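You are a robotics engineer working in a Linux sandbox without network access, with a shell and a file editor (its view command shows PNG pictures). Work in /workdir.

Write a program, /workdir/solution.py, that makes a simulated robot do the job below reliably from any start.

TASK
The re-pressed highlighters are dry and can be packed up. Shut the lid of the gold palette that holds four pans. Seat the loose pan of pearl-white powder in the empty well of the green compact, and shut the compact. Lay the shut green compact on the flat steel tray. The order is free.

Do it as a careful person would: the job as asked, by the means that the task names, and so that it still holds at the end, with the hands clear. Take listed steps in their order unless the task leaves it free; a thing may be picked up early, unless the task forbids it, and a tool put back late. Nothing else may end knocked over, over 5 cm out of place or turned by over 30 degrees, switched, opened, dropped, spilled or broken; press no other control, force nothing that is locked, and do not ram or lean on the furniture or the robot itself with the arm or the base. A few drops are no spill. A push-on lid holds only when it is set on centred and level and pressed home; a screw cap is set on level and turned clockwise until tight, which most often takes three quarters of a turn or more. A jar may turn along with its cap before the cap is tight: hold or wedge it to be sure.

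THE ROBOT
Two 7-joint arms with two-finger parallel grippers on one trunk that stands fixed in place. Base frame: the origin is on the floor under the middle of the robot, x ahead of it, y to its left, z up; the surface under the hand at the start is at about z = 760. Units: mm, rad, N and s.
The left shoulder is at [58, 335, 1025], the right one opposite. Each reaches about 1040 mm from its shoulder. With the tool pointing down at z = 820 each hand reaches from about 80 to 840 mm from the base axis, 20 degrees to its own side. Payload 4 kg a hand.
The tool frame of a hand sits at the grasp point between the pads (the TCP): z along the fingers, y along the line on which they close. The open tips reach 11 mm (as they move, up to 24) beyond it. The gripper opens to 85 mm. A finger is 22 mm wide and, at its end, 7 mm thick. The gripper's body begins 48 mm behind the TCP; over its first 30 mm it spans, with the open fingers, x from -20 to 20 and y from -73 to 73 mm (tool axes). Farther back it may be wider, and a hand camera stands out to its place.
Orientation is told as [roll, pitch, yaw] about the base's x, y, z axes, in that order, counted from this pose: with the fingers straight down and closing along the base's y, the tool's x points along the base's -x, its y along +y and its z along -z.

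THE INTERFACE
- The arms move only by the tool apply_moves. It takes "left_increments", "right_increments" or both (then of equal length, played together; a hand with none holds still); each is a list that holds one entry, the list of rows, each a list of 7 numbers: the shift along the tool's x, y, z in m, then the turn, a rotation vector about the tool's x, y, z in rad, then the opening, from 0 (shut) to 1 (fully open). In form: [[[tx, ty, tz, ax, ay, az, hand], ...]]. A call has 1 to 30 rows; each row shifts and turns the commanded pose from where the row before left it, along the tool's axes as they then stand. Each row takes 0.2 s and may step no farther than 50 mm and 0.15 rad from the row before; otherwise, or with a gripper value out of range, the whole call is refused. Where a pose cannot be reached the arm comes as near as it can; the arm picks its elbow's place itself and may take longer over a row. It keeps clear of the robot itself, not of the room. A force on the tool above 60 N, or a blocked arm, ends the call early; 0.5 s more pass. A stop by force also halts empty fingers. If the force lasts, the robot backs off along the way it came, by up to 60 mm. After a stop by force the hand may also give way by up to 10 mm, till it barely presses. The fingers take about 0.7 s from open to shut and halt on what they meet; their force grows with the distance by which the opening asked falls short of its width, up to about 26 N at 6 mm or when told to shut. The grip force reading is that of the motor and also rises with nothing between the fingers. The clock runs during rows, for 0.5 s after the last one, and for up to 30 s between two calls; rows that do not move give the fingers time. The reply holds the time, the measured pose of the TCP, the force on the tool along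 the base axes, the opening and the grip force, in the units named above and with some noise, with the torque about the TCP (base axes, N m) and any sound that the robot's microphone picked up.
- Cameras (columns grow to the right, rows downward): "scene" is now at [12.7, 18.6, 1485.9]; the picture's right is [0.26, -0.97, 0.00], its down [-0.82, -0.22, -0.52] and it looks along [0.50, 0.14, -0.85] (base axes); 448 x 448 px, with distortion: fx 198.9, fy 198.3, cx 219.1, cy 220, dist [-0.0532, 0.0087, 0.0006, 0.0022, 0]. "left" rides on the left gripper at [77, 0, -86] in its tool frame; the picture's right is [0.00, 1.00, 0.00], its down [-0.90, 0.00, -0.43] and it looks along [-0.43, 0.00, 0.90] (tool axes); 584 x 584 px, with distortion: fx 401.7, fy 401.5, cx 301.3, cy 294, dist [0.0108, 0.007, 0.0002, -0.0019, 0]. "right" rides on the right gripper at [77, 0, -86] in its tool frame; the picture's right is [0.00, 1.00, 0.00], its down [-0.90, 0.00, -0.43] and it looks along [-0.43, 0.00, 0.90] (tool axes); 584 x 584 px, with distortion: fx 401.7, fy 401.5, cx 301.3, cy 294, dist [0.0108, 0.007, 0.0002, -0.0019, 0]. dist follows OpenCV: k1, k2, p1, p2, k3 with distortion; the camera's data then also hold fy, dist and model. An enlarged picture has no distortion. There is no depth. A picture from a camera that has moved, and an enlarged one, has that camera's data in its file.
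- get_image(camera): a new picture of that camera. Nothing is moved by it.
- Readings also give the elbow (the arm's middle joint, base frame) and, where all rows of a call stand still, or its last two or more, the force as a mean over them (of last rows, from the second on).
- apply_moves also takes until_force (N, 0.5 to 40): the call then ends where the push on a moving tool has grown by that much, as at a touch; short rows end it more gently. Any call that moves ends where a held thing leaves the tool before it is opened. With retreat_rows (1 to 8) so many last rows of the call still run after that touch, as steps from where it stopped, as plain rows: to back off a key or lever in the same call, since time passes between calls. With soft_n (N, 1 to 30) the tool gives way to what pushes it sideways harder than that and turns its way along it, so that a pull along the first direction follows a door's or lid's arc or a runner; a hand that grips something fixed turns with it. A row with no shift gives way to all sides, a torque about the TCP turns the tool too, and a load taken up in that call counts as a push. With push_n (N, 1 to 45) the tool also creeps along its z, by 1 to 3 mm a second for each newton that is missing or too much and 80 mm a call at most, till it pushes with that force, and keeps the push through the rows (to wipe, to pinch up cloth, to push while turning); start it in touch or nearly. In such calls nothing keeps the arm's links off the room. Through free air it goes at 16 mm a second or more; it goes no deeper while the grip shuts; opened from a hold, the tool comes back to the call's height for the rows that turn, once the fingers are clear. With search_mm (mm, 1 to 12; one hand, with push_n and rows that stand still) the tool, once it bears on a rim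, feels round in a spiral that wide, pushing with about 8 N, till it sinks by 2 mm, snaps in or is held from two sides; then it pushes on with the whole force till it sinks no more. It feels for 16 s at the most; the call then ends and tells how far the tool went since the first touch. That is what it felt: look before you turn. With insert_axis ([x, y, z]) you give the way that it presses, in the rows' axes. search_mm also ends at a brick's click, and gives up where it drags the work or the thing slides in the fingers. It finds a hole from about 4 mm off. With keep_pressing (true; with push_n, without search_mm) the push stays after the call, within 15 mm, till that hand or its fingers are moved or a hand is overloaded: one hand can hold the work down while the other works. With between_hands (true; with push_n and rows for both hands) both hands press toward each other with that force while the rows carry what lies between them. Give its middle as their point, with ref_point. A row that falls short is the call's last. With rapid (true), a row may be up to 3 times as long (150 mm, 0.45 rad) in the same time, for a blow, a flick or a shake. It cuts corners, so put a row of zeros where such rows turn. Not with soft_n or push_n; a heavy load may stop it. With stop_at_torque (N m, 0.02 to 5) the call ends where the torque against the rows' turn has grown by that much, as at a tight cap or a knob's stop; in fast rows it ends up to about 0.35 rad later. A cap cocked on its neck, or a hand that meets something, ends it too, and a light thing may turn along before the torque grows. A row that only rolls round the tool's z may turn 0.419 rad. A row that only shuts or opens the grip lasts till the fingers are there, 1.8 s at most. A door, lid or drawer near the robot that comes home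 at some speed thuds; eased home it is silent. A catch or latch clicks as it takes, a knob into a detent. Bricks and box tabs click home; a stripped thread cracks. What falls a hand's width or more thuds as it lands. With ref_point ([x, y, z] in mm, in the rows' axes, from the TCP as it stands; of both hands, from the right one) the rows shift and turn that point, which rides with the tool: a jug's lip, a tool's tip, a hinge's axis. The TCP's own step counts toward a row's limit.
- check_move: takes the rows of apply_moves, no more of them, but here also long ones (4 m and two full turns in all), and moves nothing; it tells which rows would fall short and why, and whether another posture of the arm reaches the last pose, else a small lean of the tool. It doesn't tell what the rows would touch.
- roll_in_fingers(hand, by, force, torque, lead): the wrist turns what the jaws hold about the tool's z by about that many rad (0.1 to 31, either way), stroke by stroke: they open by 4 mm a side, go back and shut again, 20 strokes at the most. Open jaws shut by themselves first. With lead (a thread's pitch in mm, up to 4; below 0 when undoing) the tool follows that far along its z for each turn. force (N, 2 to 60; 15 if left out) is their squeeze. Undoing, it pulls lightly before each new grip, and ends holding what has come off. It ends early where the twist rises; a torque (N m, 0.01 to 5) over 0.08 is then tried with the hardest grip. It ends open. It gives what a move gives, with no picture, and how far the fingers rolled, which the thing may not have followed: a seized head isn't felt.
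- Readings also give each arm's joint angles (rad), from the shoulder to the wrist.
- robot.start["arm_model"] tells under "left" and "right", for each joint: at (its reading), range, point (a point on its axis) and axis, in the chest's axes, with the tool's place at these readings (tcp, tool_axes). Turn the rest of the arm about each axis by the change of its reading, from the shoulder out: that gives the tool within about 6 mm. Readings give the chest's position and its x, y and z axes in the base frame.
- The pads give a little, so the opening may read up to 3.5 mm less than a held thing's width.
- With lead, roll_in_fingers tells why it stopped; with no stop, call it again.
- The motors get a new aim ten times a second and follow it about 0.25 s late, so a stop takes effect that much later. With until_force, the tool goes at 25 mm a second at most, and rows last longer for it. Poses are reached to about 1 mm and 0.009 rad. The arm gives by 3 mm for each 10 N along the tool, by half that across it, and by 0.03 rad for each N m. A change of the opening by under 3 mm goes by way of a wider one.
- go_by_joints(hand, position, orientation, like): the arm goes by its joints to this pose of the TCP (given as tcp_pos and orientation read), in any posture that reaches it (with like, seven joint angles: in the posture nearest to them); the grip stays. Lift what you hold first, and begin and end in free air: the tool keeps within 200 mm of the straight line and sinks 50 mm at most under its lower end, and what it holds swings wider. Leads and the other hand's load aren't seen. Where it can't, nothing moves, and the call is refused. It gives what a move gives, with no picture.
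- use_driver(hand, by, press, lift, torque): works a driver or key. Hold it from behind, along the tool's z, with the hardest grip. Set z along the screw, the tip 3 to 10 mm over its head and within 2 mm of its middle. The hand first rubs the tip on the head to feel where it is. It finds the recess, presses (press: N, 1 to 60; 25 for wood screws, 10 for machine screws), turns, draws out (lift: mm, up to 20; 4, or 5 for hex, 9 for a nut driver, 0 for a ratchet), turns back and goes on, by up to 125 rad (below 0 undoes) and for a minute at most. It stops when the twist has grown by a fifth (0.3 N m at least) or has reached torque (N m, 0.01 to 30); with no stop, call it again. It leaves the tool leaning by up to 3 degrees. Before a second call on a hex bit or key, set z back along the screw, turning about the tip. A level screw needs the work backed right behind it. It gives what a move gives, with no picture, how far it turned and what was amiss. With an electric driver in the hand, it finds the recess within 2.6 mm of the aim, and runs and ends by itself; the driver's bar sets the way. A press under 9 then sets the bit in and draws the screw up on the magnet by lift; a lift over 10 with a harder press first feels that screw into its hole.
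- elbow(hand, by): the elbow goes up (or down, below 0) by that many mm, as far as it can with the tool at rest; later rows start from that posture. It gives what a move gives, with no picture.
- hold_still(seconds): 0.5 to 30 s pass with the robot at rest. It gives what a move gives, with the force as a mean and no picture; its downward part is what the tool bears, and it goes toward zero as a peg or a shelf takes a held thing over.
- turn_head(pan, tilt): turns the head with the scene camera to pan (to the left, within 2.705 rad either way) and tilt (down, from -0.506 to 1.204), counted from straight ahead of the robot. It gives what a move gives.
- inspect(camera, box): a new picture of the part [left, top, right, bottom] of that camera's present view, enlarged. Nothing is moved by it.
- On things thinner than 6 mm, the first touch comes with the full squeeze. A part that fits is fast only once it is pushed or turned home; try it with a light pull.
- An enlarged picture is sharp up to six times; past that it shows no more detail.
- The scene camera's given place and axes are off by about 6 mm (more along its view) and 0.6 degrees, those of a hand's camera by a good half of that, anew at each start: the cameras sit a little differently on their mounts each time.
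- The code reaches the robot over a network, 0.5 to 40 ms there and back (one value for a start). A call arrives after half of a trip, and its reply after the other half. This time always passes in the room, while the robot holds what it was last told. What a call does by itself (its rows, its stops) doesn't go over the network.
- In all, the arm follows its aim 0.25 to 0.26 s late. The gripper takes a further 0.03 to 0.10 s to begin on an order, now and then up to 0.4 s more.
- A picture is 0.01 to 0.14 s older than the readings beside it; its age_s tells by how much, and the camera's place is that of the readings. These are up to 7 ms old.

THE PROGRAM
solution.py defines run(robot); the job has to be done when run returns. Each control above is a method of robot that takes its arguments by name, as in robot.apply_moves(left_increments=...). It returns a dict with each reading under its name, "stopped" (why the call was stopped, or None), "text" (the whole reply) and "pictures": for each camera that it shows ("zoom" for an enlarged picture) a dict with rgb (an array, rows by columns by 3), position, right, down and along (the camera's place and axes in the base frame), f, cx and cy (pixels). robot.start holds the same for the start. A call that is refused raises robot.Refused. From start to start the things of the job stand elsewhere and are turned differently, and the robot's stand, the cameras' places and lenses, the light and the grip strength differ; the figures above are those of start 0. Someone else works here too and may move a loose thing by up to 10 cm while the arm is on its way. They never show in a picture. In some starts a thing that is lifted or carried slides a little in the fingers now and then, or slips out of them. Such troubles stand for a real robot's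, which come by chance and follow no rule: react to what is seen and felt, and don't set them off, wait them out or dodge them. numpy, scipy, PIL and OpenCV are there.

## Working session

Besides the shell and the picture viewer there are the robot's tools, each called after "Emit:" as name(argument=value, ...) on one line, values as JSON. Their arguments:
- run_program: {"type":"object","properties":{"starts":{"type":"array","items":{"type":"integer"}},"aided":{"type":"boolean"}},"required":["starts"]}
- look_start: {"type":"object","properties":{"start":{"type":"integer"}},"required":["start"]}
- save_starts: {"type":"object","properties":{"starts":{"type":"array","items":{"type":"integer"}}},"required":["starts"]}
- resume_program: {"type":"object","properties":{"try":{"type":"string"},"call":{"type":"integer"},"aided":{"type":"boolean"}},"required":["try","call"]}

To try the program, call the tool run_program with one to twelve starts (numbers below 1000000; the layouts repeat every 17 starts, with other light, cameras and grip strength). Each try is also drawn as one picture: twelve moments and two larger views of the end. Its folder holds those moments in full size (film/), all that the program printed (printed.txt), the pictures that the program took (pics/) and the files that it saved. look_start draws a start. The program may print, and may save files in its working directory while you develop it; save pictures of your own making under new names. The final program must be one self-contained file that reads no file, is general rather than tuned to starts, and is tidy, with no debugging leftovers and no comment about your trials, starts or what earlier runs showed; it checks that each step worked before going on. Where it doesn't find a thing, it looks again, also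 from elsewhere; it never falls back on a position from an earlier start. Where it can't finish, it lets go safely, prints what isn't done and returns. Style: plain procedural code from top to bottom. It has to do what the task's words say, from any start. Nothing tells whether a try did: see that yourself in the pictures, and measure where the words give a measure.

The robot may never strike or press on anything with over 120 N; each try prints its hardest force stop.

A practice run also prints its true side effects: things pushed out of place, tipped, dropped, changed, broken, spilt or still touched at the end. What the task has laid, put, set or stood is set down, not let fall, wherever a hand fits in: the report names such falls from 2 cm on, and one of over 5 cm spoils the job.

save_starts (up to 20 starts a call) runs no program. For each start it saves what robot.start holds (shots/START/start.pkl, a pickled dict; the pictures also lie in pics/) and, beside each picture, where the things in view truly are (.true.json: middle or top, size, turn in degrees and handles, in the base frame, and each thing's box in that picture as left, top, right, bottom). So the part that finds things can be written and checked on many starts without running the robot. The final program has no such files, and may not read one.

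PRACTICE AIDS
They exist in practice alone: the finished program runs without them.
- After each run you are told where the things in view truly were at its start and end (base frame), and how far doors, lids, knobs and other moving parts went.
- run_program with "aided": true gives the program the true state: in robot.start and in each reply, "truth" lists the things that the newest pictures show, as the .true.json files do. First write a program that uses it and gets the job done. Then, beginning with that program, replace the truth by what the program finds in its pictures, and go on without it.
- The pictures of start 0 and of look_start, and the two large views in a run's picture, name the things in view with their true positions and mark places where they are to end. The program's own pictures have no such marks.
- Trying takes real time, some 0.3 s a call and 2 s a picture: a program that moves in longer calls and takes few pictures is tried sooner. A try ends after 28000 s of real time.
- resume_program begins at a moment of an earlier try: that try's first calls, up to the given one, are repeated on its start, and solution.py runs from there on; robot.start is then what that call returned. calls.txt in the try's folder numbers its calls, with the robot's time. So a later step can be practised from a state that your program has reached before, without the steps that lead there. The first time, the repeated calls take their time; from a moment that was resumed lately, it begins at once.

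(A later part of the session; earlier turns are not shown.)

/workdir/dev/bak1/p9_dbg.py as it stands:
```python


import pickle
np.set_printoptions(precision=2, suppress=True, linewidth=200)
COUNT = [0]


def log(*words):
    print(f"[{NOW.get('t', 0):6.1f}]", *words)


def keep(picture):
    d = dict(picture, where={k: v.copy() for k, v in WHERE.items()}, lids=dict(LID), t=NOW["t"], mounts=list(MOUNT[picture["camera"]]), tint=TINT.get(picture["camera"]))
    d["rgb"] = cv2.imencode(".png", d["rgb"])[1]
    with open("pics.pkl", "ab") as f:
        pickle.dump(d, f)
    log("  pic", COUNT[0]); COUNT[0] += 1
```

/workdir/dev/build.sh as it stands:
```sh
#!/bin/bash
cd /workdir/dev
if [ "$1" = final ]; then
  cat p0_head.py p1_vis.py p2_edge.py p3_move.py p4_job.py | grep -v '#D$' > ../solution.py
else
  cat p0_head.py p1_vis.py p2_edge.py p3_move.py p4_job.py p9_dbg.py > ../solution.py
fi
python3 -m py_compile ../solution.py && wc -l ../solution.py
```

```bash
cd /workdir/dev && cat p2_edge.py p3_move.py
```

```text
# ---------------------------------------------------------------- measuring by edges

def edge(start, end, rising, mix=GREY):
    """A straight edge across which this mix of red, green and blue grows in the direction rising."""
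    return np.array(start, float), np.array(end, float), np.array(rising, float), np.array(mix, float)


def rectangle(depth, width, z, mix, corner=3.0):
    """The four sides of a level rectangle that has more of this mix inside than outside."""
    x, y = depth / 2, width / 2
    return ([edge((s * x, corner - y, z), (s * x, y - corner, z), (-s, 0, 0), mix) for s in (-1, 1)]
            + [edge((corner - x, s * y, z), (x - corner, s * y, z), (0, -s, 0), mix) for s in (-1, 1)])


def find_edges(picture, rgb, edges, position, axes, reach):
    """Looks across short pieces of the edges, reach mm to each side, for the steepest rise.

    Gives one row for each piece in view: the model's point, the pixel found, the direction
    of the search and the rise's strength.
    """
    rows = []
    for start, end, rising, mix in edges:
        pieces = max(2, int(np.linalg.norm(end - start) / 4))
        local = start + np.linspace(0, 1, pieces * 7).reshape(pieces, 7, 1) * (end - start)
        points = local @ axes.T + position
        uv = project(picture, points)
        along = (uv[-1, -1] - uv[0, 0]) / np.linalg.norm(uv[-1, -1] - uv[0, 0])
        across = np.array([-along[1], along[0]])
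        across *= np.sign(across @ (project(picture, points[0, 0] + axes @ rising) - uv[0, 0]))
        span = int(reach * picture["f"] / np.linalg.norm(points[0, 0] - picture["position"])) + 4
        offsets = np.arange(-span, span + 1)
        for piece in np.flatnonzero(visible(picture, points).all(1)):
            profile = sample(rgb, uv[piece, :, None] + offsets[:, None] * across).mean(0)
            slope = np.gradient(profile @ mix)
            strength = slope / (profile.mean(1) + 6)
            k = 2 + np.argmax((strength * (1 - 0.4 * (offsets / span) ** 2))[2:-3])
            k += np.argmax(slope[k - 1:k + 3]) - 1
            bend = min(slope[k - 1] - 2 * slope[k] + slope[k + 1], -1e-9)
            exact = offsets[k] + np.clip(0.5 * (slope[k - 1] - slope[k + 1]) / bend, -1, 1)
            rows.append(np.r_[local[piece, 3], uv[piece, 3] + exact * across, across, strength[k]])
    return np.array(rows).reshape(-1, 8)


def fit_edges(picture, edges, position, axes, leeway, reaches):
    """Shifts and turns a model, by about leeway in its own axes, onto the picture's edges.

    Gives its position, its axes and the share of the pieces in view that then lie on an edge.
    """
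    rgb = cv2.GaussianBlur(picture["rgb"].astype(np.float32), (0, 0), 1.0)
    leeway, change = np.array(leeway, float), np.zeros(6)
    per_mm = picture["f"] / np.linalg.norm(position + axes @ edges[0][0] - picture["position"])

    def moved(change):
        return position + axes @ (change * leeway)[:3], axes @ turn((change * leeway)[3:])

    def misses(change, found):
        p, r = moved(change)
        return ((project(picture, found[:, :3] @ r.T + p) - found[:, 3:5]) * found[:, 5:7]).sum(1) / per_mm

    for reach in reaches:
        found = find_edges(picture, rgb, edges, *moved(change), reach)
        clear = found[found[:, 7] > 0.012]
        if len(clear) < 8:
            return position, axes, 0.0
        change = least_squares(lambda c: np.r_[misses(c, clear) / (0.15 * reach), c / 3], change, loss="cauchy").x
    return (*moved(change), (abs(misses(change, clear)) < 0.45).sum() / len(found))


def calibrate(picture):
    """Finds the camera's true place on its mount from the outline of the open fingertips."""
    position, axes = picture["tool"]
    y, z = picture["gap"] / 2, tip_reach(picture["gap"])
    outline, seams = [], []
    for s in (-1, 1):
        outline += [edge((-11, s * y, z - 7), (-11, s * y, z - 28), (-1, 0, 0)),
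                    edge((-6, s * y, z - 0.5), (6, s * y, z - 0.5), (0, 0, 1)),
                    edge((10.5, s * (y + 1), z - 3.5), (10.5, s * (y + 6), z - 3.5), (0, 0, 1))]
        seams.append(edge((11, s * (y + 1.4), z - 7), (11, s * (y + 1.4), z - 34), (0, s, 0)))
    plain = unmasked(picture)
    seen, turned, _ = fit_edges(plain, outline, position, axes, [4, 4, 4, 0.002, 0.002, 0.002], (10, 4, 2))
    seen, turned, share = fit_edges(plain, outline + seams, seen, turned, [4, 4, 4, 0.006, 0.006, 0.006], (2, 1, 1))
    back = axes @ turned.T
    shift = position + back @ (picture["position"] - seen) - picture["position"]
    mount = np.r_[shift, rotation_vector(back)].reshape(2, 3) @ picture["axes"]
    return mount.ravel(), share


# ---------------------------------------------------------------- what the arms can reach

def read_arms(start):
    chest, origin = np.array(start["chest axes"]).T, np.array(start["chest position"])
    for hand in SIDE:
        model = start["arm_model"][hand]
        low, high = np.array(model["range"]).T
        axis = np.array(model["axis"]) @ chest.T
        ARM[hand] = {"at": np.array(model["at"]), "low": low, "high": high,
                     "point": np.array(model["point"]) @ chest.T + origin,
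                     "axis": axis / np.linalg.norm(axis, axis=1, keepdims=True),
                     "tcp": chest @ model["tcp"] + origin, "axes": chest @ np.array(model["tool_axes"]).T}


def shoulder(hand):
    return ARM[hand]["point"][1]


def bearing(hand, point):
    return np.arctan2(point[1] - shoulder(hand)[1], point[0] - shoulder(hand)[0])


def nearest_first(point):
    return sorted(SIDE, key=lambda hand: distance(shoulder(hand), point))


def stretch(hand, position, axes):
    """By how much a pose lies beyond the arm's full length; below 0 if it is within reach."""
    elbow, wrist = ARM[hand]["point"][[3, 5]]
    length = np.linalg.norm(elbow - shoulder(hand)) + np.linalg.norm(wrist - elbow)
    return np.linalg.norm(position + axes @ ((wrist - ARM[hand]["tcp"]) @ ARM[hand]["axes"]) - shoulder(hand)) - length


def forward(hand, joints):
    """The tool's position and axes at these joint angles, and each joint's point and axis."""
    arm, rotation, shift, points, pivots = ARM[hand], np.eye(3), np.zeros(3), [], []
    for point, axis, angle in zip(arm["point"], arm["axis"], joints - arm["at"]):
        points.append(rotation @ point + shift)
        pivots.append(rotation @ axis)
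        rotation = rotation @ turn(axis * angle)
        shift = points[-1] - rotation @ point
    return rotation @ arm["tcp"] + shift, rotation @ arm["axes"], np.array(points), np.array(pivots)


def solve(hand, position, axes, joints):
    """Joint angles for a pose, near the given ones and elbow up, and the least room that a joint has left."""
    low, high = ARM[hand]["low"], ARM[hand]["high"]
    upright = np.array([0, 0, 0.08, 0, 0, 0, 0])
    for _ in range(60):
        tcp, tool, points, pivots = forward(hand, joints)
        miss = np.r_[(position - tcp) / 300, rotation_vector(axes @ tool.T)]
        jacobian = np.vstack([np.cross(pivots, tcp - points).T / 300, pivots.T])
        over = joints - np.clip(joints, low + 0.45, high - 0.45)
        step = np.linalg.solve(1e3 * jacobian.T @ jacobian + np.diag(0.05 + upright + (over != 0)),
                               1e3 * jacobian.T @ miss - over - upright * joints)
        joints = joints + step * min(1, 0.4 / max(abs(step).max(), 1e-9))
        if abs(step).max() < 4e-3:
            break
    return joints, min((high - joints).min(), (joints - low).min()) if np.linalg.norm(miss) < 0.01 else -1.0


def best_posture(hand, poses):
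    """The posture in which to begin a row of poses, as (least room of any joint on the way, joint angles)."""
    if max(stretch(hand, position, axes) for position, axes in poses) > -10:
        return -1.0, None
    seed = np.array([0, 0.7, 0, 1.5, 0, 0.9, 0])
    tcp, _, _, pivots = forward(hand, seed)
    seed[0] = (bearing(hand, poses[0][0]) - bearing(hand, tcp)) * pivots[0, 2]
    _, tool, _, pivots = forward(hand, seed)
    quaternion = Rotation.from_matrix(poses[0][1] @ tool.T).as_quat()
    roll = wrap(2 * np.arctan2(quaternion[:3] @ pivots[6], quaternion[3]))
    best = (-1.0, None)
    for seed[6] in [roll] + [roll - np.sign(roll) * 2 * np.pi] * int(abs(roll) > 2.4):
        first, room = solve(hand, *poses[0], seed)
        joints = first
        for position, axes in poses[1:]:
            if room > 0:
                joints, left = solve(hand, position, axes, joints)
                room = min(room, left)
        best = max(best, (room, first), key=lambda posture: posture[0])
    return best


def choose(options):
    """Of (hand, poses), best liked first, the first that the arm does with ease: (hand, poses, joints) or None."""
    least, plan = 0.05, None
    for hand, poses in options:
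        room, joints = best_posture(hand, poses)
        if room > least:
            least, plan = room, (hand, poses, joints)
        if room > 0.35:
            break
    log("choose", plan and plan[0], round(least, 2), plan and plan[2].round(2))  #D
    return plan


# ---------------------------------------------------------------- moving

def note(reply):
    NOW.update(reply)
    if reply.get("stopped") or reply.get("heard"): log("  stopped", None if "changed by as much" in (reply.get("stopped") or "") else reply.get("stopped"), reply.get("heard"))  #D
    return reply.get("stopped")


def pose(hand):
    tilt = Rotation.from_euler("xyz", NOW[hand + "_orientation"]).as_matrix()
    return np.array(NOW[hand + "_tcp_pos"], float), tilt @ downward(0)


def gap(hand):
    return NOW[hand + "_finger_gap"]


def tips_level(hand):
    """The height of the fingertips' lowest edge."""
    position, axes = pose(hand)
    return position[2] + tip_reach(gap(hand)) * axes[2, 2] - 11 * abs(axes[2, 0]) * (axes[2, 2] > -0.99)


def move(robot, hand, poses, step=30, **options):
    """Takes the tool through the poses in straight lines; gives the reason if it was stopped."""
    position, axes = AIM[hand]
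    opening, rows = min(GRIP[hand] / OPEN, 1.0), []
    for goal, turned in poses:
        twist = rotation_vector(axes.T @ turned)
        count = int(max(1, np.ceil(np.linalg.norm(goal - position) / step), np.ceil(np.linalg.norm(twist) / 0.1)))
        for _ in range(count):
            rows.append([*(axes.T @ (goal - position) / count / 1000), *(twist / count), opening])
            axes = axes @ turn(twist / count)
        position, axes = goal, turned
    rows.append([0, 0, 0, 0, 0, 0, opening])
    for first in range(0, len(rows), 30):
        part = np.array(rows[first:first + 30], float).tolist()
        stopped = note(robot.apply_moves(**{hand + "_increments": [part]}, **options))
        if stopped:
            break
    astray = stopped or np.linalg.norm(pose(hand)[0] - position) > 4
    if astray and not stopped: log("  ASTRAY", pose(hand)[0], position, NOW[hand + "_joint angles"])  #D
    AIM[hand] = pose(hand) if astray else (position, axes)
    return stopped


def shift(robot, hand, by, step=30, **options):
    return move(robot, hand, [(AIM[hand][0] + by, AIM[hand][1])], step, **options)


def grip(robot, hand, opening):
    GRIP[hand] = opening
    shift(robot, hand, np.zeros(3))


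def settle(robot, hand, position, axes, loose=1.0):
    """Edges the tool up to a pose until it rests there, asking a little less each time.

    loose tells how many times wider than the height the rest of the pose may be off.
    """
    for slack in np.linspace(0.25, 0.7, 10):
        note(robot.hold_still(seconds=1.0))
        here, turned = pose(hand)
        if (abs(here - position) < slack * np.array([loose, loose, 1])).all() and \
                np.linalg.norm(rotation_vector(axes @ turned.T)) < 0.008 * loose:
            break
        move(robot, hand, [(AIM[hand][0] + 0.6 * (position - here), axes @ turned.T @ AIM[hand][1])])
    log("  settled", round(slack, 2), (pose(hand)[0] - position).round(2), rotation_vector(axes @ pose(hand)[1].T).round(3))  #D


def touch_down(robot, hand, lowest, force=2, step=1.0):
    """Lowers the hand till it touches or its fingertips are at the lowest level; gives their level."""
    shift(robot, hand, UP * min(0, lowest - tips_level(hand)), step, until_force=force)
    log("  touch", round(tips_level(hand), 2), NOW[hand + "_ft_force"])  #D
    return tips_level(hand)


def rise(robot, hand):
    """Lifts the hand clear of the table, drawing it in as far as the arm is too short to go straight up."""
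    position, axes = AIM[hand]
    if position[2] < CLEAR - 5:
        goal = np.r_[position[:2], CLEAR]
        inward = max(0, stretch(hand, goal, axes) + 15) * heading(bearing(hand, goal))
        move(robot, hand, [(position + UP * min(30, CLEAR - position[2]), axes), (goal - inward, axes)])


def swing_over(robot, hand, position, axes, joints):
    """Lifts the empty hand clear of the table and swings it to a pose up there."""
    rise(robot, hand)
    orientation = Rotation.from_matrix(axes @ downward(0).T).as_euler("xyz")
    like = np.clip(solve(hand, position, axes, joints)[0], ARM[hand]["low"], ARM[hand]["high"])
    try:
        note(robot.go_by_joints(hand=hand, position=position.tolist(), orientation=orientation.tolist(),
                                like=like.tolist()))
        AIM[hand] = pose(hand)
    except robot.Refused as refusal:
        log("  REFUSED", refusal)  #D
        move(robot, hand, [(position, axes)])


def park(robot, hand):
    position = np.array([330.0, SIDE[hand] * 600.0, 1000.0])
    axes = downward(bearing(hand, position) + np.pi)
    if distance(pose(hand)[0], position) > 20:
        swing_over(robot, hand, position, axes, best_posture(hand, [(position, axes)])[1])


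def travel(robot, hand, position, axes, joints):
    """Brings the empty hand down to a pose from above, open, with the other hand out of the way."""
    park(robot, "left" if hand == "right" else "right")
    swing_over(robot, hand, np.r_[position[:2], max(position[2], CLEAR)], axes, joints)
    GRIP[hand] = OPEN
    move(robot, hand, [(position, axes)])


# ---------------------------------------------------------------- looking

def prepared(picture, camera):
    picture = dict(picture, camera=camera, position=np.array(picture["position"], float),
                   axes=np.array([picture[key] for key in ("right", "down", "along")], float).T)
    if camera in SIDE:
        picture.update(tool=pose(camera), gap=gap(camera))
    return picture


def corrected(picture):
    mounts = MOUNT[picture["camera"]]
    return remounted(picture, np.median(mounts, axis=0)) if mounts else picture


def take(robot, hand):
    """A hand camera's picture; the first few with open fingers also calibrate the camera."""
    picture = prepared(robot.get_image(camera=hand)["pictures"][hand], hand)
    if len(MOUNT[hand]) < 5 and gap(hand) > OPEN - 2:
        mount, share = calibrate(picture)
        log("  mount", hand, (mount * [1, 1, 1, 100, 100, 100]).round(2), round(share, 2))  #D
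        if share > 0.8:
            MOUNT[hand].append(mount)
    if hand not in TINT:
        learn_tint([picture])
    keep(picture)  #D
    return corrected(picture)


def close_up(robot, picture, point, radius):
    """An enlarged picture of what lies within radius of a point in a hand camera's present view."""
    size, hand = picture["rgb"].shape[0], picture["camera"]
    half = int(np.clip(radius * picture["f"] / np.linalg.norm(point - picture["position"]), 50, size / 2 - 1))
    u, v = np.clip(project(picture, point), half, size - half).astype(int).tolist()
    reply = robot.inspect(camera=hand, box=[u - half, v - half, u + half, v + half])
    keep(prepared(reply["pictures"]["zoom"], hand))  #D
    return corrected(prepared(reply["pictures"]["zoom"], hand))


def survey(robot):
    """Parks both hands and maps the table with the head camera."""
    for hand in SIDE:
        park(robot, hand)
    note(robot.turn_head(pan=0.0, tilt=0.92))
    pictures = [prepared(robot.get_image(camera="scene")["pictures"]["scene"], "scene")]
    for left in (60, 160, 260):
        reply = robot.inspect(camera="scene", box=[left, 140, left + 130, 270])
        pictures.append(prepared(reply["pictures"]["zoom"], "scene"))
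    learn_tint(pictures)
    MAP.update(plan_view(pictures, (640, 0), np.array([340, 700]), 2.0))


def clutter(points, span):
    """The share of the table round each point, over span mm, that is not bare on the head camera's plan."""
    covered = 1 - cv2.blur(MAP["bare"].astype(np.float32), (int(span / MAP["scale"]),) * 2)
    return sample(covered, ((points[:, :2] - MAP["origin"]) / MAP["scale"])[None, :, ::-1])[0]


def look_at(robot, point, yaw):
    """Looks down on a point with a hand at this yaw; gives the picture, or None if it is out of reach."""
    options = []
    for lean in (0.0, 0.35, 0.7):
        for hand in nearest_first(point):
            axes = downward(yaw, lean, bearing(hand, point))
            options.append((hand, [(np.r_[point[:2], TABLE] - axes @ (-35, 0, 180), axes)]))
    plan = choose(options)
    if plan:
        hand, poses, joints = plan
        travel(robot, hand, *poses[0], joints)
        return take(robot, hand)


def spot(robot, name, point, swing=0.0):
    """Looks for a thing round a point, and again from other sides if the view leaves doubt.

    A mirror can make a lid pass for the body, so a thing with a lid is also seen from both sides of its hinge.
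    """
    for further in (0.0, 1.5, -1.5):
        picture = look_at(robot, point, bearing(nearest_first(point)[0], point) + np.pi + swing + further)
        if picture is None:
            return False
        score, place, lid = detect([plan_view([picture], point, 240, 1.5)], name)
        log("spot", name, round(score, 2), None if place is None else place.round(2), round(lid, 2))  #D
        if score < 0.4:
            return False
        centred, point = distance(place, point) < 70, place
        if centred and "lid" in THINGS[name]:
            pictures = [picture] + [look_at(robot, point, point[3] + flip) for flip in (0, np.pi)]
            score, place, lid = detect([plan_view([p], point, 180, 1.5) for p in pictures if p], name)
            log("  joint", name, round(score, 2), None if place is None else place.round(2), round(lid, 2), sum(p is not None for p in pictures))  #D
        if centred and score > 0.55:
            WHERE[name], LID[name] = place, lid
            return True
    return False


def in_place(robot, hand, name):
    """Whether a new picture, as far as the fingers leave it free, shows a thing where it was last seen."""
    view = plan_view([take(robot, hand)], WHERE[name], 130.5, 1.0)
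    weights = stencil(view, name, WHERE[name], LID[name], 130)
    log("  in place", name, round((weights * likeness(view, name)).sum() / (abs(weights) * view["seen"]).sum(), 2))  #D
    return (weights * likeness(view, name)).sum() > 0.2 * (abs(weights) * view["seen"]).sum()


def find(robot, name):
    """Looks for a thing where it was, then with the head, then with the hands all over the table."""
    if name in WHERE:
        if spot(robot, name, WHERE[name]):
            return
        survey(robot)
    score, place, _ = detect([MAP], name)
    log("map", name, round(score, 2), None if place is None else place.round(2))  #D
    hints = [(place, 0.0)] if score > 0.3 else []
    if name == "pan":
        hints.insert(int(score > 0.6), (WHERE["compact"], 1.5))
        hints.insert(int(score > 0.6), (WHERE["compact"], -1.5))
    hints += [((x, y), 0.0) for x in (500, 720) for y in (0, -240, 240, -480, 480)]
    if not any(spot(robot, name, point, swing) for point, swing in hints):
        raise RuntimeError(f"the {name} was not found")
```

```bash
cd /workdir/dev && cat p4_job.py p9_dbg.py; cat sm.sh lg.sh ed.py
```

```text
# ---------------------------------------------------------------- lids

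def push_lid(robot, name, holds):
    """Follows a lid down with the fingertips and presses it home; tells whether it got there.

    holds lists the ways to hold the hand for it, as (hand, axes).
    """
    place, thing = WHERE[name], THINGS[name]
    length, thick = thing["lid"]
    fingers = 8.0
    tip = corners((-11, 11), (-fingers / 2 - 7, fingers / 2 + 7), (tip_reach(fingers),))

    def against(angle, axes, off=0.0):
        foot, outward, normal = to_world(place, on_lid(name, angle, [[0, 0, 0], [1, 0, 0], [0, 0, 1]]))
        outward, normal = outward - foot, normal - foot
        reach, depth = (tip @ axes.T @ outward).max(), (tip @ axes.T @ normal).min()
        sideways = heading(place[3] + np.pi / 2) * (heading(place[3] + np.pi / 2) @ axes @ tip.mean(0))
        return foot + outward * (length - 3 - reach) + normal * (thick + off - depth) - sideways, axes

    def arc(axes):
        behind = against(LID[name] + 0.1, axes, 12)
        sweep = [against(angle, axes) for angle in np.linspace(max(LID[name], 0.15), 0.15, 9)]
        return [(behind[0] + UP * 45, axes), behind] + sweep + [against(0, axes, 4)]

    plan = choose([(hand, arc(axes)) for hand, axes in holds])
    if not plan:
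        return False
    hand, poses, joints = plan
    travel(robot, hand, *poses[0], joints)
    grip(robot, hand, fingers)
    home = False
    if not move(robot, hand, poses[1:2], 5, until_force=4) and not move(robot, hand, poses[2:], 5, until_force=10):
        top = place[2] + thing["hinge"][1] + thick
        home = abs(touch_down(robot, hand, top - 4, force=5) - top) < 1.8
    shift(robot, hand, UP * 40)
    return home


def tilt_lid(robot):
    """Takes the compact's lid by its edges and turns it forward, since a push would slide the compact."""
    place, options = WHERE["compact"], []
    for lean in (-0.35, -0.65, -0.05):
        for yaw in (place[3], place[3] + np.pi)[lean > -0.1:]:
            poses = []
            for angle in np.linspace(LID["compact"], 1.0, 7):
                axes = downward(yaw, lean + THINGS["compact"]["open"] - angle, place[3])
                poses.append((to_world(place, on_lid("compact", angle, (44, 0, 2.6))) - 9 * axes[:, 2], axes))
            first, last = [(position - 40 * axes[:, 2], axes) for position, axes in (poses[0], poses[-1])]
            poses = [first] + poses + [last]
            options += [(hand, poses) for hand in nearest_first(place)]
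    plan = choose(options)
    if not plan:
        return move_aside(robot)
    hand, poses, joints = plan
    travel(robot, hand, *poses[0], joints)
    if not move(robot, hand, poses[1:2], 5, until_force=3):
        grip(robot, hand, THINGS["compact"]["size"][1] - 6)
        log("  lid gap", gap(hand))  #D
        if holding(hand, "compact"):
            move(robot, hand, poses[2:-1], 4)
        grip(robot, hand, OPEN)
    shift(robot, hand, -40 * AIM[hand][1][:, 2])


# ---------------------------------------------------------------- carrying

def holding(hand, name):
    return -4 < gap(hand) - THINGS[name]["size"][1] < 3


def lid_distance(points):
    """How far points in the base frame lie from the compact's lid."""
    length, thick = THINGS["compact"]["lid"]
    middle, *ends = on_lid("compact", LID["compact"], np.vstack([np.zeros(3), np.eye(3)]) + (length / 2, 0, thick / 2))
    local = (to_local(WHERE["compact"], points) - middle) @ (ends - middle).T
    half = (length / 2 + 2, THINGS["compact"]["size"][1] / 2, thick / 2)
    return np.linalg.norm(np.maximum(abs(local) - half, 0), axis=-1)


def clears_lid(poses):
    """Whether the fingers, open for the pan, pass the compact's lid in all these poses."""
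    body = np.vstack([corners((-11, 0, 11), np.linspace(-39, 39, 9), (21, 11, 1)),
                      corners((-18, 0, 18), np.linspace(-62, 62, 13), (-10, -25, -40))])
    return all(lid_distance(body @ axes.T + position).min() > 4 for position, axes in poses)


def plan_carry(name, ways, yaws):
    """Chooses how to carry a thing low over the table: (hand, poses, joints) or None.

    ways are lists of points to pass; yaws are pairs of the hand's yaw at the start and at the end.
    """
    start, options = WHERE[name], []
    level = TABLE + CARRY[name] + tip_reach(THINGS[name]["size"][1])
    for way in ways:
        points = [np.r_[start[:2], level]]
        for goal in way:
            count = int(distance(points[-1], goal) / 20) + 2
            points += list(np.linspace(points[-1], np.r_[goal[:2], level], count)[1:])
        points = np.array(points)
        free = lid_distance(points + UP * 20) > 68 if name == "pan" else np.ones(len(points), bool)
        progress = np.cumsum(np.r_[0, (free[1:] & free[:-1]) + 1e-3])
        brink = min(start[0], points[-1, 0], 450)
        outside = np.maximum(brink - points[:, 0], 0) + np.maximum(points[:, 0] - 700, 0)
        cost = (1 + 0.2 * outside + 3 * clutter(points, 50)).sum()
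        for first, last in yaws:
            short = wrap(last - first)
            for swing in (short, short - np.copysign(2 * np.pi, short)):
                poses = [(point, downward(first + swing * share))
                         for point, share in zip(points, progress / progress[-1])]
                descent = [(poses[0][0] + UP * z, poses[0][1]) for z in (-CARRY[name], 15, 30)]
                if name != "pan" or clears_lid(descent + poses):
                    options.append((cost + 2 * abs(swing), poses))
    options.sort(key=lambda option: option[0])
    return choose([(hand, poses) for _, poses in options[:8] for hand in nearest_first(start)])


def over_well():
    pan, compact = WHERE["pan"], WHERE["compact"]
    return distance(pan, compact) < 7 and abs(np.sin(pan[3] - compact[3])) < 0.15


def measure(robot, hand, name):
    """Renews a thing's place from close above it; False if it is no longer there.

    The pan's height is that of its foot's highest corner, so it tells a pan that rests on the well's rim.
    """
    picture, before = take(robot, hand), WHERE[name]
    score, place, _ = detect([plan_view([picture], before, 130, 1.0)], name, (LID[name],))
    log("measure", name, round(score, 2), None if place is None else place.round(2))  #D
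    if score < 0.45:
        return False
    if name == "pan":
        position, axes, share = fit_edges(close_up(robot, picture, place[:3], 45), rectangle(*POWDER, PEARL),
                                          place[:3], turn(UP * place[3]), [4, 4, 6, 0.05, 0.05, 0.1], (5, 2.5, 1, 1))
        log("  fit", position.round(2), axes[:, 2].round(2), round(share, 2))  #D
        if share > 0.6:
            place = np.r_[position + UP * (abs(axes[2, :2]) @ POWDER[:2]) / 2, np.arctan2(axes[1, 0], axes[0, 0])]
    place[3] = before[3] + wrap(2 * (place[3] - before[3])) / 2
    WHERE[name] = place
    return distance(place, before) < 14 and abs(place[3] - before[3]) < 0.25


def reach_for(robot, name, plan, opening, back=0.0):
    """Brings the fingers, this far open, to just above the sides of a thing; False if it has moved."""
    hand, poses, joints = plan
    position, axes = poses[0]
    travel(robot, hand, np.r_[position[:2], TABLE + 85], axes, joints)
    yaw = WHERE[name][3]
    if not measure(robot, hand, name):
        return False
    place = WHERE[name]
    axes = turn(UP * (place[3] - yaw)) @ axes
    above = to_world(place, (-back, 0, THINGS[name]["size"][2] + 10 + tip_reach(opening)))
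    GRIP[hand] = opening
    move(robot, hand, [(np.r_[above[:2], TABLE + 85], axes), (above + UP * 8, axes)], 15)
    return not move(robot, hand, [(above, axes)], 3, until_force=3)


def pick(robot, name, plan):
    """Takes a thing by its short sides, feeling for what it lies on, and lifts it a little."""
    hand, width = plan[0], THINGS[name]["size"][1]
    opening = min(width + 13, OPEN)
    if reach_for(robot, name, plan, opening, 6.0 if LID[name] > 0 else 0.0) and in_place(robot, hand, name):
        position, axes = AIM[hand]
        floor = touch_down(robot, hand, TABLE - 4)
        spare = 0.5 if name == "pan" and over_well() else 1.0
        shift(robot, hand, UP * (spare + tip_reach(width) - tip_reach(opening)))
        settle(robot, hand, np.r_[position[:2], floor + spare + tip_reach(width)], axes, 4)
        if in_place(robot, hand, name):
            grip(robot, hand, width - 5.5)
            log("  gripped", gap(hand), NOW[hand + "_grasp_force"], round(tips_level(hand), 2))  #D
        if holding(hand, name):
            position, axes = AIM[hand]
            return carry(robot, name, hand, [(position + UP * max(TABLE + CARRY[name] - tips_level(hand), 7), axes)], 5)
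        grip(robot, hand, opening)
    rise(robot, hand)
    return False


def carry(robot, name, hand, poses, step=20):
    """Carries the held thing through the poses; if it slips out, notes where and lifts the hand away."""
    stopped = move(robot, hand, poses, step)
    WHERE[name] = np.r_[pose(hand)[0][:2], TABLE, WHERE[name][3]]
    if holding(hand, name) and not stopped:
        return True
    log("  LOST", gap(hand), stopped)  #D
    put_down(robot, name, hand)
    return False


def let_go(robot, name, hand):
    grip(robot, hand, min(THINGS[name]["size"][1] + 9, OPEN))
    shift(robot, hand, UP * 20, 8)
    rise(robot, hand)


def put_down(robot, name, hand):
    """Lowers what the hand may still hold till it touches, lets go and lifts the hand away."""
    note(robot.hold_still(seconds=1.0))
    if holding(hand, name):
        touch_down(robot, hand, TABLE - 3)
    let_go(robot, name, hand)


def move_aside(robot):
    """Sets the compact down on a bare spot that both hands reach."""
    survey(robot)
    place, spots = WHERE["compact"], []
    points = corners(range(480, 641, 20), range(-240, 241, 20), (TABLE,))
    for point, covered in zip(points, clutter(points, 150)):
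        if max(distance(point, shoulder(hand)) for hand in SIDE) < 680 and distance(point, place) > 60:
            crowd = max(0, 170 - distance(point, WHERE["pan"])) if distance(place, WHERE["pan"]) > 15 else 0
            spots.append((distance(point, place) + 4000 * covered + 10 * crowd, tuple(point)))
    log("aside", np.array(min(spots)[1]))  #D
    yaws = [(place[3] + flip, end + flip) for flip in (0, np.pi) for end in (np.pi / 2, -np.pi / 2)]
    plan = plan_carry("compact", [[min(spots)[1]]], yaws)
    if not plan:
        raise RuntimeError("the compact is out of reach")
    if pick(robot, "compact", plan) and carry(robot, "compact", plan[0], plan[1][1:]):
        put_down(robot, "compact", plan[0])


# ---------------------------------------------------------------- the pan and its well

def plan_pan():
    """A way for the pan, round the lid, to the front of the well; None if the compact must move first."""
    pan, compact = WHERE["pan"], WHERE["compact"]
    pads = to_local(compact, to_world(pan, corners((-11, 0, 11), (-39, -32, -25, 25, 32, 39), (0,))))
    depth, width, _ = THINGS["compact"]["size"]
    beside = (abs(to_local(compact, pan[:3])[:2]) > (depth / 2 + 5, width / 2 + 5)).any()
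    if beside and (abs(pads[:, :2]) < (depth / 2 + 3, width / 2 + 3)).all(1).any():
        return None
    away = pan[:3] - to_world(compact, (37, 0, 0))
    ways = [[], [(-70, 0, 0)]]
    for y in (-115, 115):
        ways += [[(-22, y, 0)], [(125, y, 0), (-22, y, 0)]]
    ways = [first + list(to_world(compact, way + [(-22, 0, 0)]))
            for way in ways for first in ([], [pan[:3] + 50 * away / np.linalg.norm(away)])]
    return plan_carry("pan", ways, [(pan[3], compact[3]), (pan[3] + np.pi, compact[3])])


def sight_well(robot, hand):
    """Measures the held pan and the well in one picture.

    Gives the tool's pose in which the pan hangs just above the deck, square over the well,
    or None if either is not made out.
    """
    picture, place = take(robot, hand), WHERE["compact"]
    tcp, tool = picture["tool"]
    guess = tcp + tool @ (0, 0, tip_reach(gap(hand)) + 1.0)
    zoom = close_up(robot, picture, (guess + place[:3]) / 2, 52)
    pan, tilted, share = fit_edges(unmasked(zoom), rectangle(*POWDER, PEARL), guess, tool @ downward(0),
                                   [5, 1, 2, 0.01, 0.08, 0.01], (5, 2, 1, 1))
    zoom["held"] = box("pan", 1.0) @ tilted.T + pan
    well, turned, seen = fit_edges(zoom, rectangle(*WELL, DARK, 2.5), place[:3], turn(UP * place[3]),
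                                   [5, 5, 0.02, 0.001, 0.001, 0.075], (5, 2, 1, 1))
    log("  sight pan", ((pan - tcp) @ tool).round(2), rotation_vector(tool.T @ tilted @ downward(0)).round(3), round(share, 2), "well", well.round(2), (well - place[:3]).round(2), round(np.arctan2(turned[1, 0], turned[0, 0]) - place[3], 3), round(seen, 2))  #D
    if share < 0.5 or seen < 0.6:
        return None
    WHERE["compact"] = np.r_[well[:2], place[2], np.arctan2(turned[1, 0], turned[0, 0])]
    twist = turn(UP * wrap(WHERE["compact"][3] - np.arctan2(tilted[1, 0], tilted[0, 0])))
    lowest = min((box("pan") @ tilted.T + pan)[:, 2].min(), tips_level(hand))
    position = well + twist @ (tcp - pan - tilted[:, 2] * 2)
    return np.r_[position[:2], tcp[2] - lowest + DECK + 1.3], twist @ tool


def insert_pan(robot, hand):
    """Lines the held pan up with the well and lowers it till the fingertips rest on the deck.

    If the pan meets the rim first, it is drawn back, sighted again and tried a little to one side.
    """
    for nudge in ((0, 0), (0, 0), (-0.8, 0), (0.8, 0), (0, -0.7), (0, 0.7), (-1.5, 0), (1.5, 0)):
        goal = sight_well(robot, hand)
        if goal is None:
            break
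        yaw = WHERE["compact"][3]
        position, axes = goal[0] + turn(UP * yaw) @ (*nudge, 0), goal[1]
        if not carry(robot, "pan", hand, [(position + UP * 4, axes), (position, axes)], 8):
            return
        settle(robot, hand, position, axes)
        level = touch_down(robot, hand, DECK - 2, step=0.5)
        log("  off", ((pose(hand)[0] - position) @ turn(UP * yaw)).round(2), nudge)  #D
        if level < DECK + 0.4 or not holding(hand, "pan"):
            return let_go(robot, "pan", hand)
        if not carry(robot, "pan", hand, [(position + UP * 5 - heading(yaw) * back, axes) for back in (0, 22)], 8):
            return
    put_down(robot, "pan", hand)


def pan_is_seated(robot):
    """Whether the pan lies in the well: it is seen low in there, and the fingertips find it no higher than the deck."""
    compact = WHERE["compact"]
    plan = over_well() and choose([(hand, [(compact[:3] + UP * 30, downward(compact[3] + flip))])
                                   for flip in (0, np.pi) for hand in nearest_first(compact)])
    if not plan:
        return False
    seated = (reach_for(robot, "pan", plan, THINGS["pan"]["size"][1] - 5) and WHERE["pan"][2] < DECK - 2
              and touch_down(robot, plan[0], DECK - 3) < DECK + 0.9)
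    shift(robot, plan[0], UP * 20, 8)
    return seated


# ---------------------------------------------------------------- the job

def shut_palette(robot):
    home = False
    for _ in range(5):
        find(robot, "palette")
        place = WHERE["palette"]
        if home and LID["palette"] == 0:
            return
        holds = []
        for lean in (0.5, 0.7, 0.9):
            for hand in nearest_first(place):
                along = place[3] + np.copysign(np.pi / 2, wrap(bearing(hand, place) - place[3]))
                holds.append((hand, downward(along + np.pi, lean, along)))
        home = push_lid(robot, "palette", holds)
    raise RuntimeError("the palette's lid did not stay down")


def seat_pan(robot):
    for _ in range(12):
        find(robot, "compact")
        find(robot, "pan")
        if pan_is_seated(robot):
            return
        plan = plan_pan()
        if not plan:
            move_aside(robot)
        elif pick(robot, "pan", plan) and carry(robot, "pan", plan[0], plan[1][1:]):
            insert_pan(robot, plan[0])
    raise RuntimeError("the pan did not go into the well")


def shut_compact(robot):
    home = False
    for _ in range(8):
        find(robot, "compact")
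        place = WHERE["compact"]
        if home and LID["compact"] == 0:
            return
        if LID["compact"] < 1.3:
            home = push_lid(robot, "compact", [(hand, downward(place[3] + flip))
                                               for flip in (0, np.pi) for hand in nearest_first(place)])
        elif over_well():
            tilt_lid(robot)
        else:
            seat_pan(robot)
    raise RuntimeError("the compact's lid did not stay down")


def lower_onto_tray(robot, hand):
    """Looks past the held compact at the tray, follows the tray if it has moved, and sets the compact down."""
    for _ in range(3):
        picture = take(robot, hand)
        tcp, tool = picture["tool"]
        picture["held"] = (box("compact", 6.0) - UP * tip_reach(gap(hand))) @ (tool @ downward(0)).T + tcp
        score, tray, _ = detect([plan_view([picture], tcp, 220, 1.5)], "tray")
        log("over tray", round(score, 2), None if tray is None else (tray.round(2), round(distance(tray, tcp), 1)))  #D
        if score < 0.15 or distance(tray, tcp) < 15:
            break
        WHERE["tray"] = tray
        if not carry(robot, "compact", hand, [(np.r_[tray[:2], tcp[2]], tool)]):
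            return
    put_down(robot, "compact", hand)


def lay_on_tray(robot):
    for _ in range(8):
        find(robot, "tray")
        find(robot, "compact")
        if LID["compact"] > 0:
            shut_compact(robot)
        tray, place = WHERE["tray"], WHERE["compact"]
        outline = to_local(tray, to_world(place, box("compact")))
        if (abs(outline[:, :2]) < np.array(THINGS["tray"]["size"][:2]) / 2 - 10).all():
            return
        yaws = [(place[3] + a, tray[3] + b) for a in (0, np.pi) for b in (0, np.pi)]
        plan = plan_carry("compact", [[tray]], yaws)
        if not plan:
            move_aside(robot)
        elif pick(robot, "compact", plan) and carry(robot, "compact", plan[0], plan[1][1:]):
            lower_onto_tray(robot, plan[0])
    raise RuntimeError("the compact did not come to lie on the tray")


def attempt(robot, steps):
    """Does steps that build on one another; at a failure it lets go and prints what is left undone."""
    for index, (step, _) in enumerate(steps):
        try:
            log("=====", step.__name__)  #D
            step(robot)
        except (RuntimeError, robot.Refused) as trouble:
            for hand in SIDE:
                for name in ("pan", "compact"):
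                    if holding(hand, name) and GRIP[hand] < gap(hand) - 1:
                        put_down(robot, name, hand)
            print(f"Not done: {'; '.join(words for _, words in steps[index:])} ({trouble}).")
            return


def run(robot):
    note(robot.start)
    read_arms(robot.start)
    for hand in SIDE:
        AIM[hand], GRIP[hand], MOUNT[hand] = pose(hand), OPEN, []
        learn_tint([prepared(robot.start["pictures"][hand], hand)])
    survey(robot)
    attempt(robot, [(shut_palette, "shutting the palette")])
    attempt(robot, [(seat_pan, "seating the pan"), (shut_compact, "shutting the compact"),
                    (lay_on_tray, "laying the compact on the tray")])
    for hand in SIDE:
        park(robot, hand)


import pickle
np.set_printoptions(precision=2, suppress=True, linewidth=200)
COUNT = [0]


def log(*words):
    with open("log.txt", "a") as f:
        print(f"[{NOW.get('t', 0):6.1f}]", *words, file=f)


def keep(picture):
    d = dict(picture, where={k: v.copy() for k, v in WHERE.items()}, lids=dict(LID), t=NOW["t"], mounts=list(MOUNT[picture["camera"]]), tint=TINT.get(picture["camera"]))
    d["rgb"] = cv2.imencode(".png", d["rgb"])[1]
    with open("pics.pkl", "ab") as f:
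        pickle.dump(d, f)
    log("  pic", COUNT[0]); COUNT[0] += 1
#!/bin/bash
# compact summary of runs matching a prefix
for d in /workdir/runs/$1*/; do r=$(basename $d); echo "--- $r"
/workdir/dev/lg.sh $r | python3 -c "
import sys,re
out=[];sc=[];last=''
for l in sys.stdin:
    t=re.match(r'\[ *([\d.]+)\] (.*)',l.strip())
    if not t: continue
    T,x=t.group(1),t.group(2); w=x.split()
    if w[0] in('spot','measure','joint','map'): sc.append(w[0][0]+w[1][:3]+':'+w[2].lstrip('0'))
    elif w[0]=='in': sc.append('ip:'+w[3].lstrip('0'))
    elif w[0]=='touch': out.append('t'+w[1])
    elif w[0]=='gripped': out.append('G%s/%sN/%s'%tuple(w[1:4]))
    elif w[0]=='off': out.append(x)
    elif w[0]=='=====': out.append('\n '+w[1]+'@'+T)
    elif x=='stopped None None': pass
    elif w[0]=='stopped': out.append('click' if 'click' in x else 'SLIP' if 'left the tool' in x else '!'+x[:110])
    elif w[0] in('REFUSED','aside'): out.append(x[:100])
    elif w[0]=='over': out.append('over'+w[2]+'/'+w[-2].rstrip(')'))
    elif w[0]=='ASTRAY': out.append('astray')
print(' '.join(out).strip()); print('  ',' '.join(sc)) if '$2' else 0
"; cat $d/printed.txt; done
#!/bin/bash
# usage: lg.sh run [pattern-from] [pattern-to]
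grep -v -e choose -e 'mount' -e 'stopped None None' /workdir/runs/$1/log.txt | sed -e 's/  */ /g' | awk '/ pic [0-9]+$/{p=$NF; next}{print $0 (p!=""?" #"p:""); p=""}' | sed -n "/${2:-=====}/,/${3:-NEVER}/p" | cut -c1-200
def sub(f,a,b,n=1):
    f='/workdir/dev/'+f
    s=open(f).read(); assert s.count(a)>=1,(f,a); s=s.replace(a,b) if n==0 else s.replace(a,b,n); open(f,'w').write(s)
def between(f,a,b,new):
    f='/workdir/dev/'+f
    s=open(f).read(); i=s.index(a); j=s.index(b,i) if b else len(s); open(f,'w').write(s[:i]+new+s[j:])
```

```bash
cd /workdir/dev && ./build.sh
```

```text
1135 ../solution.py
```

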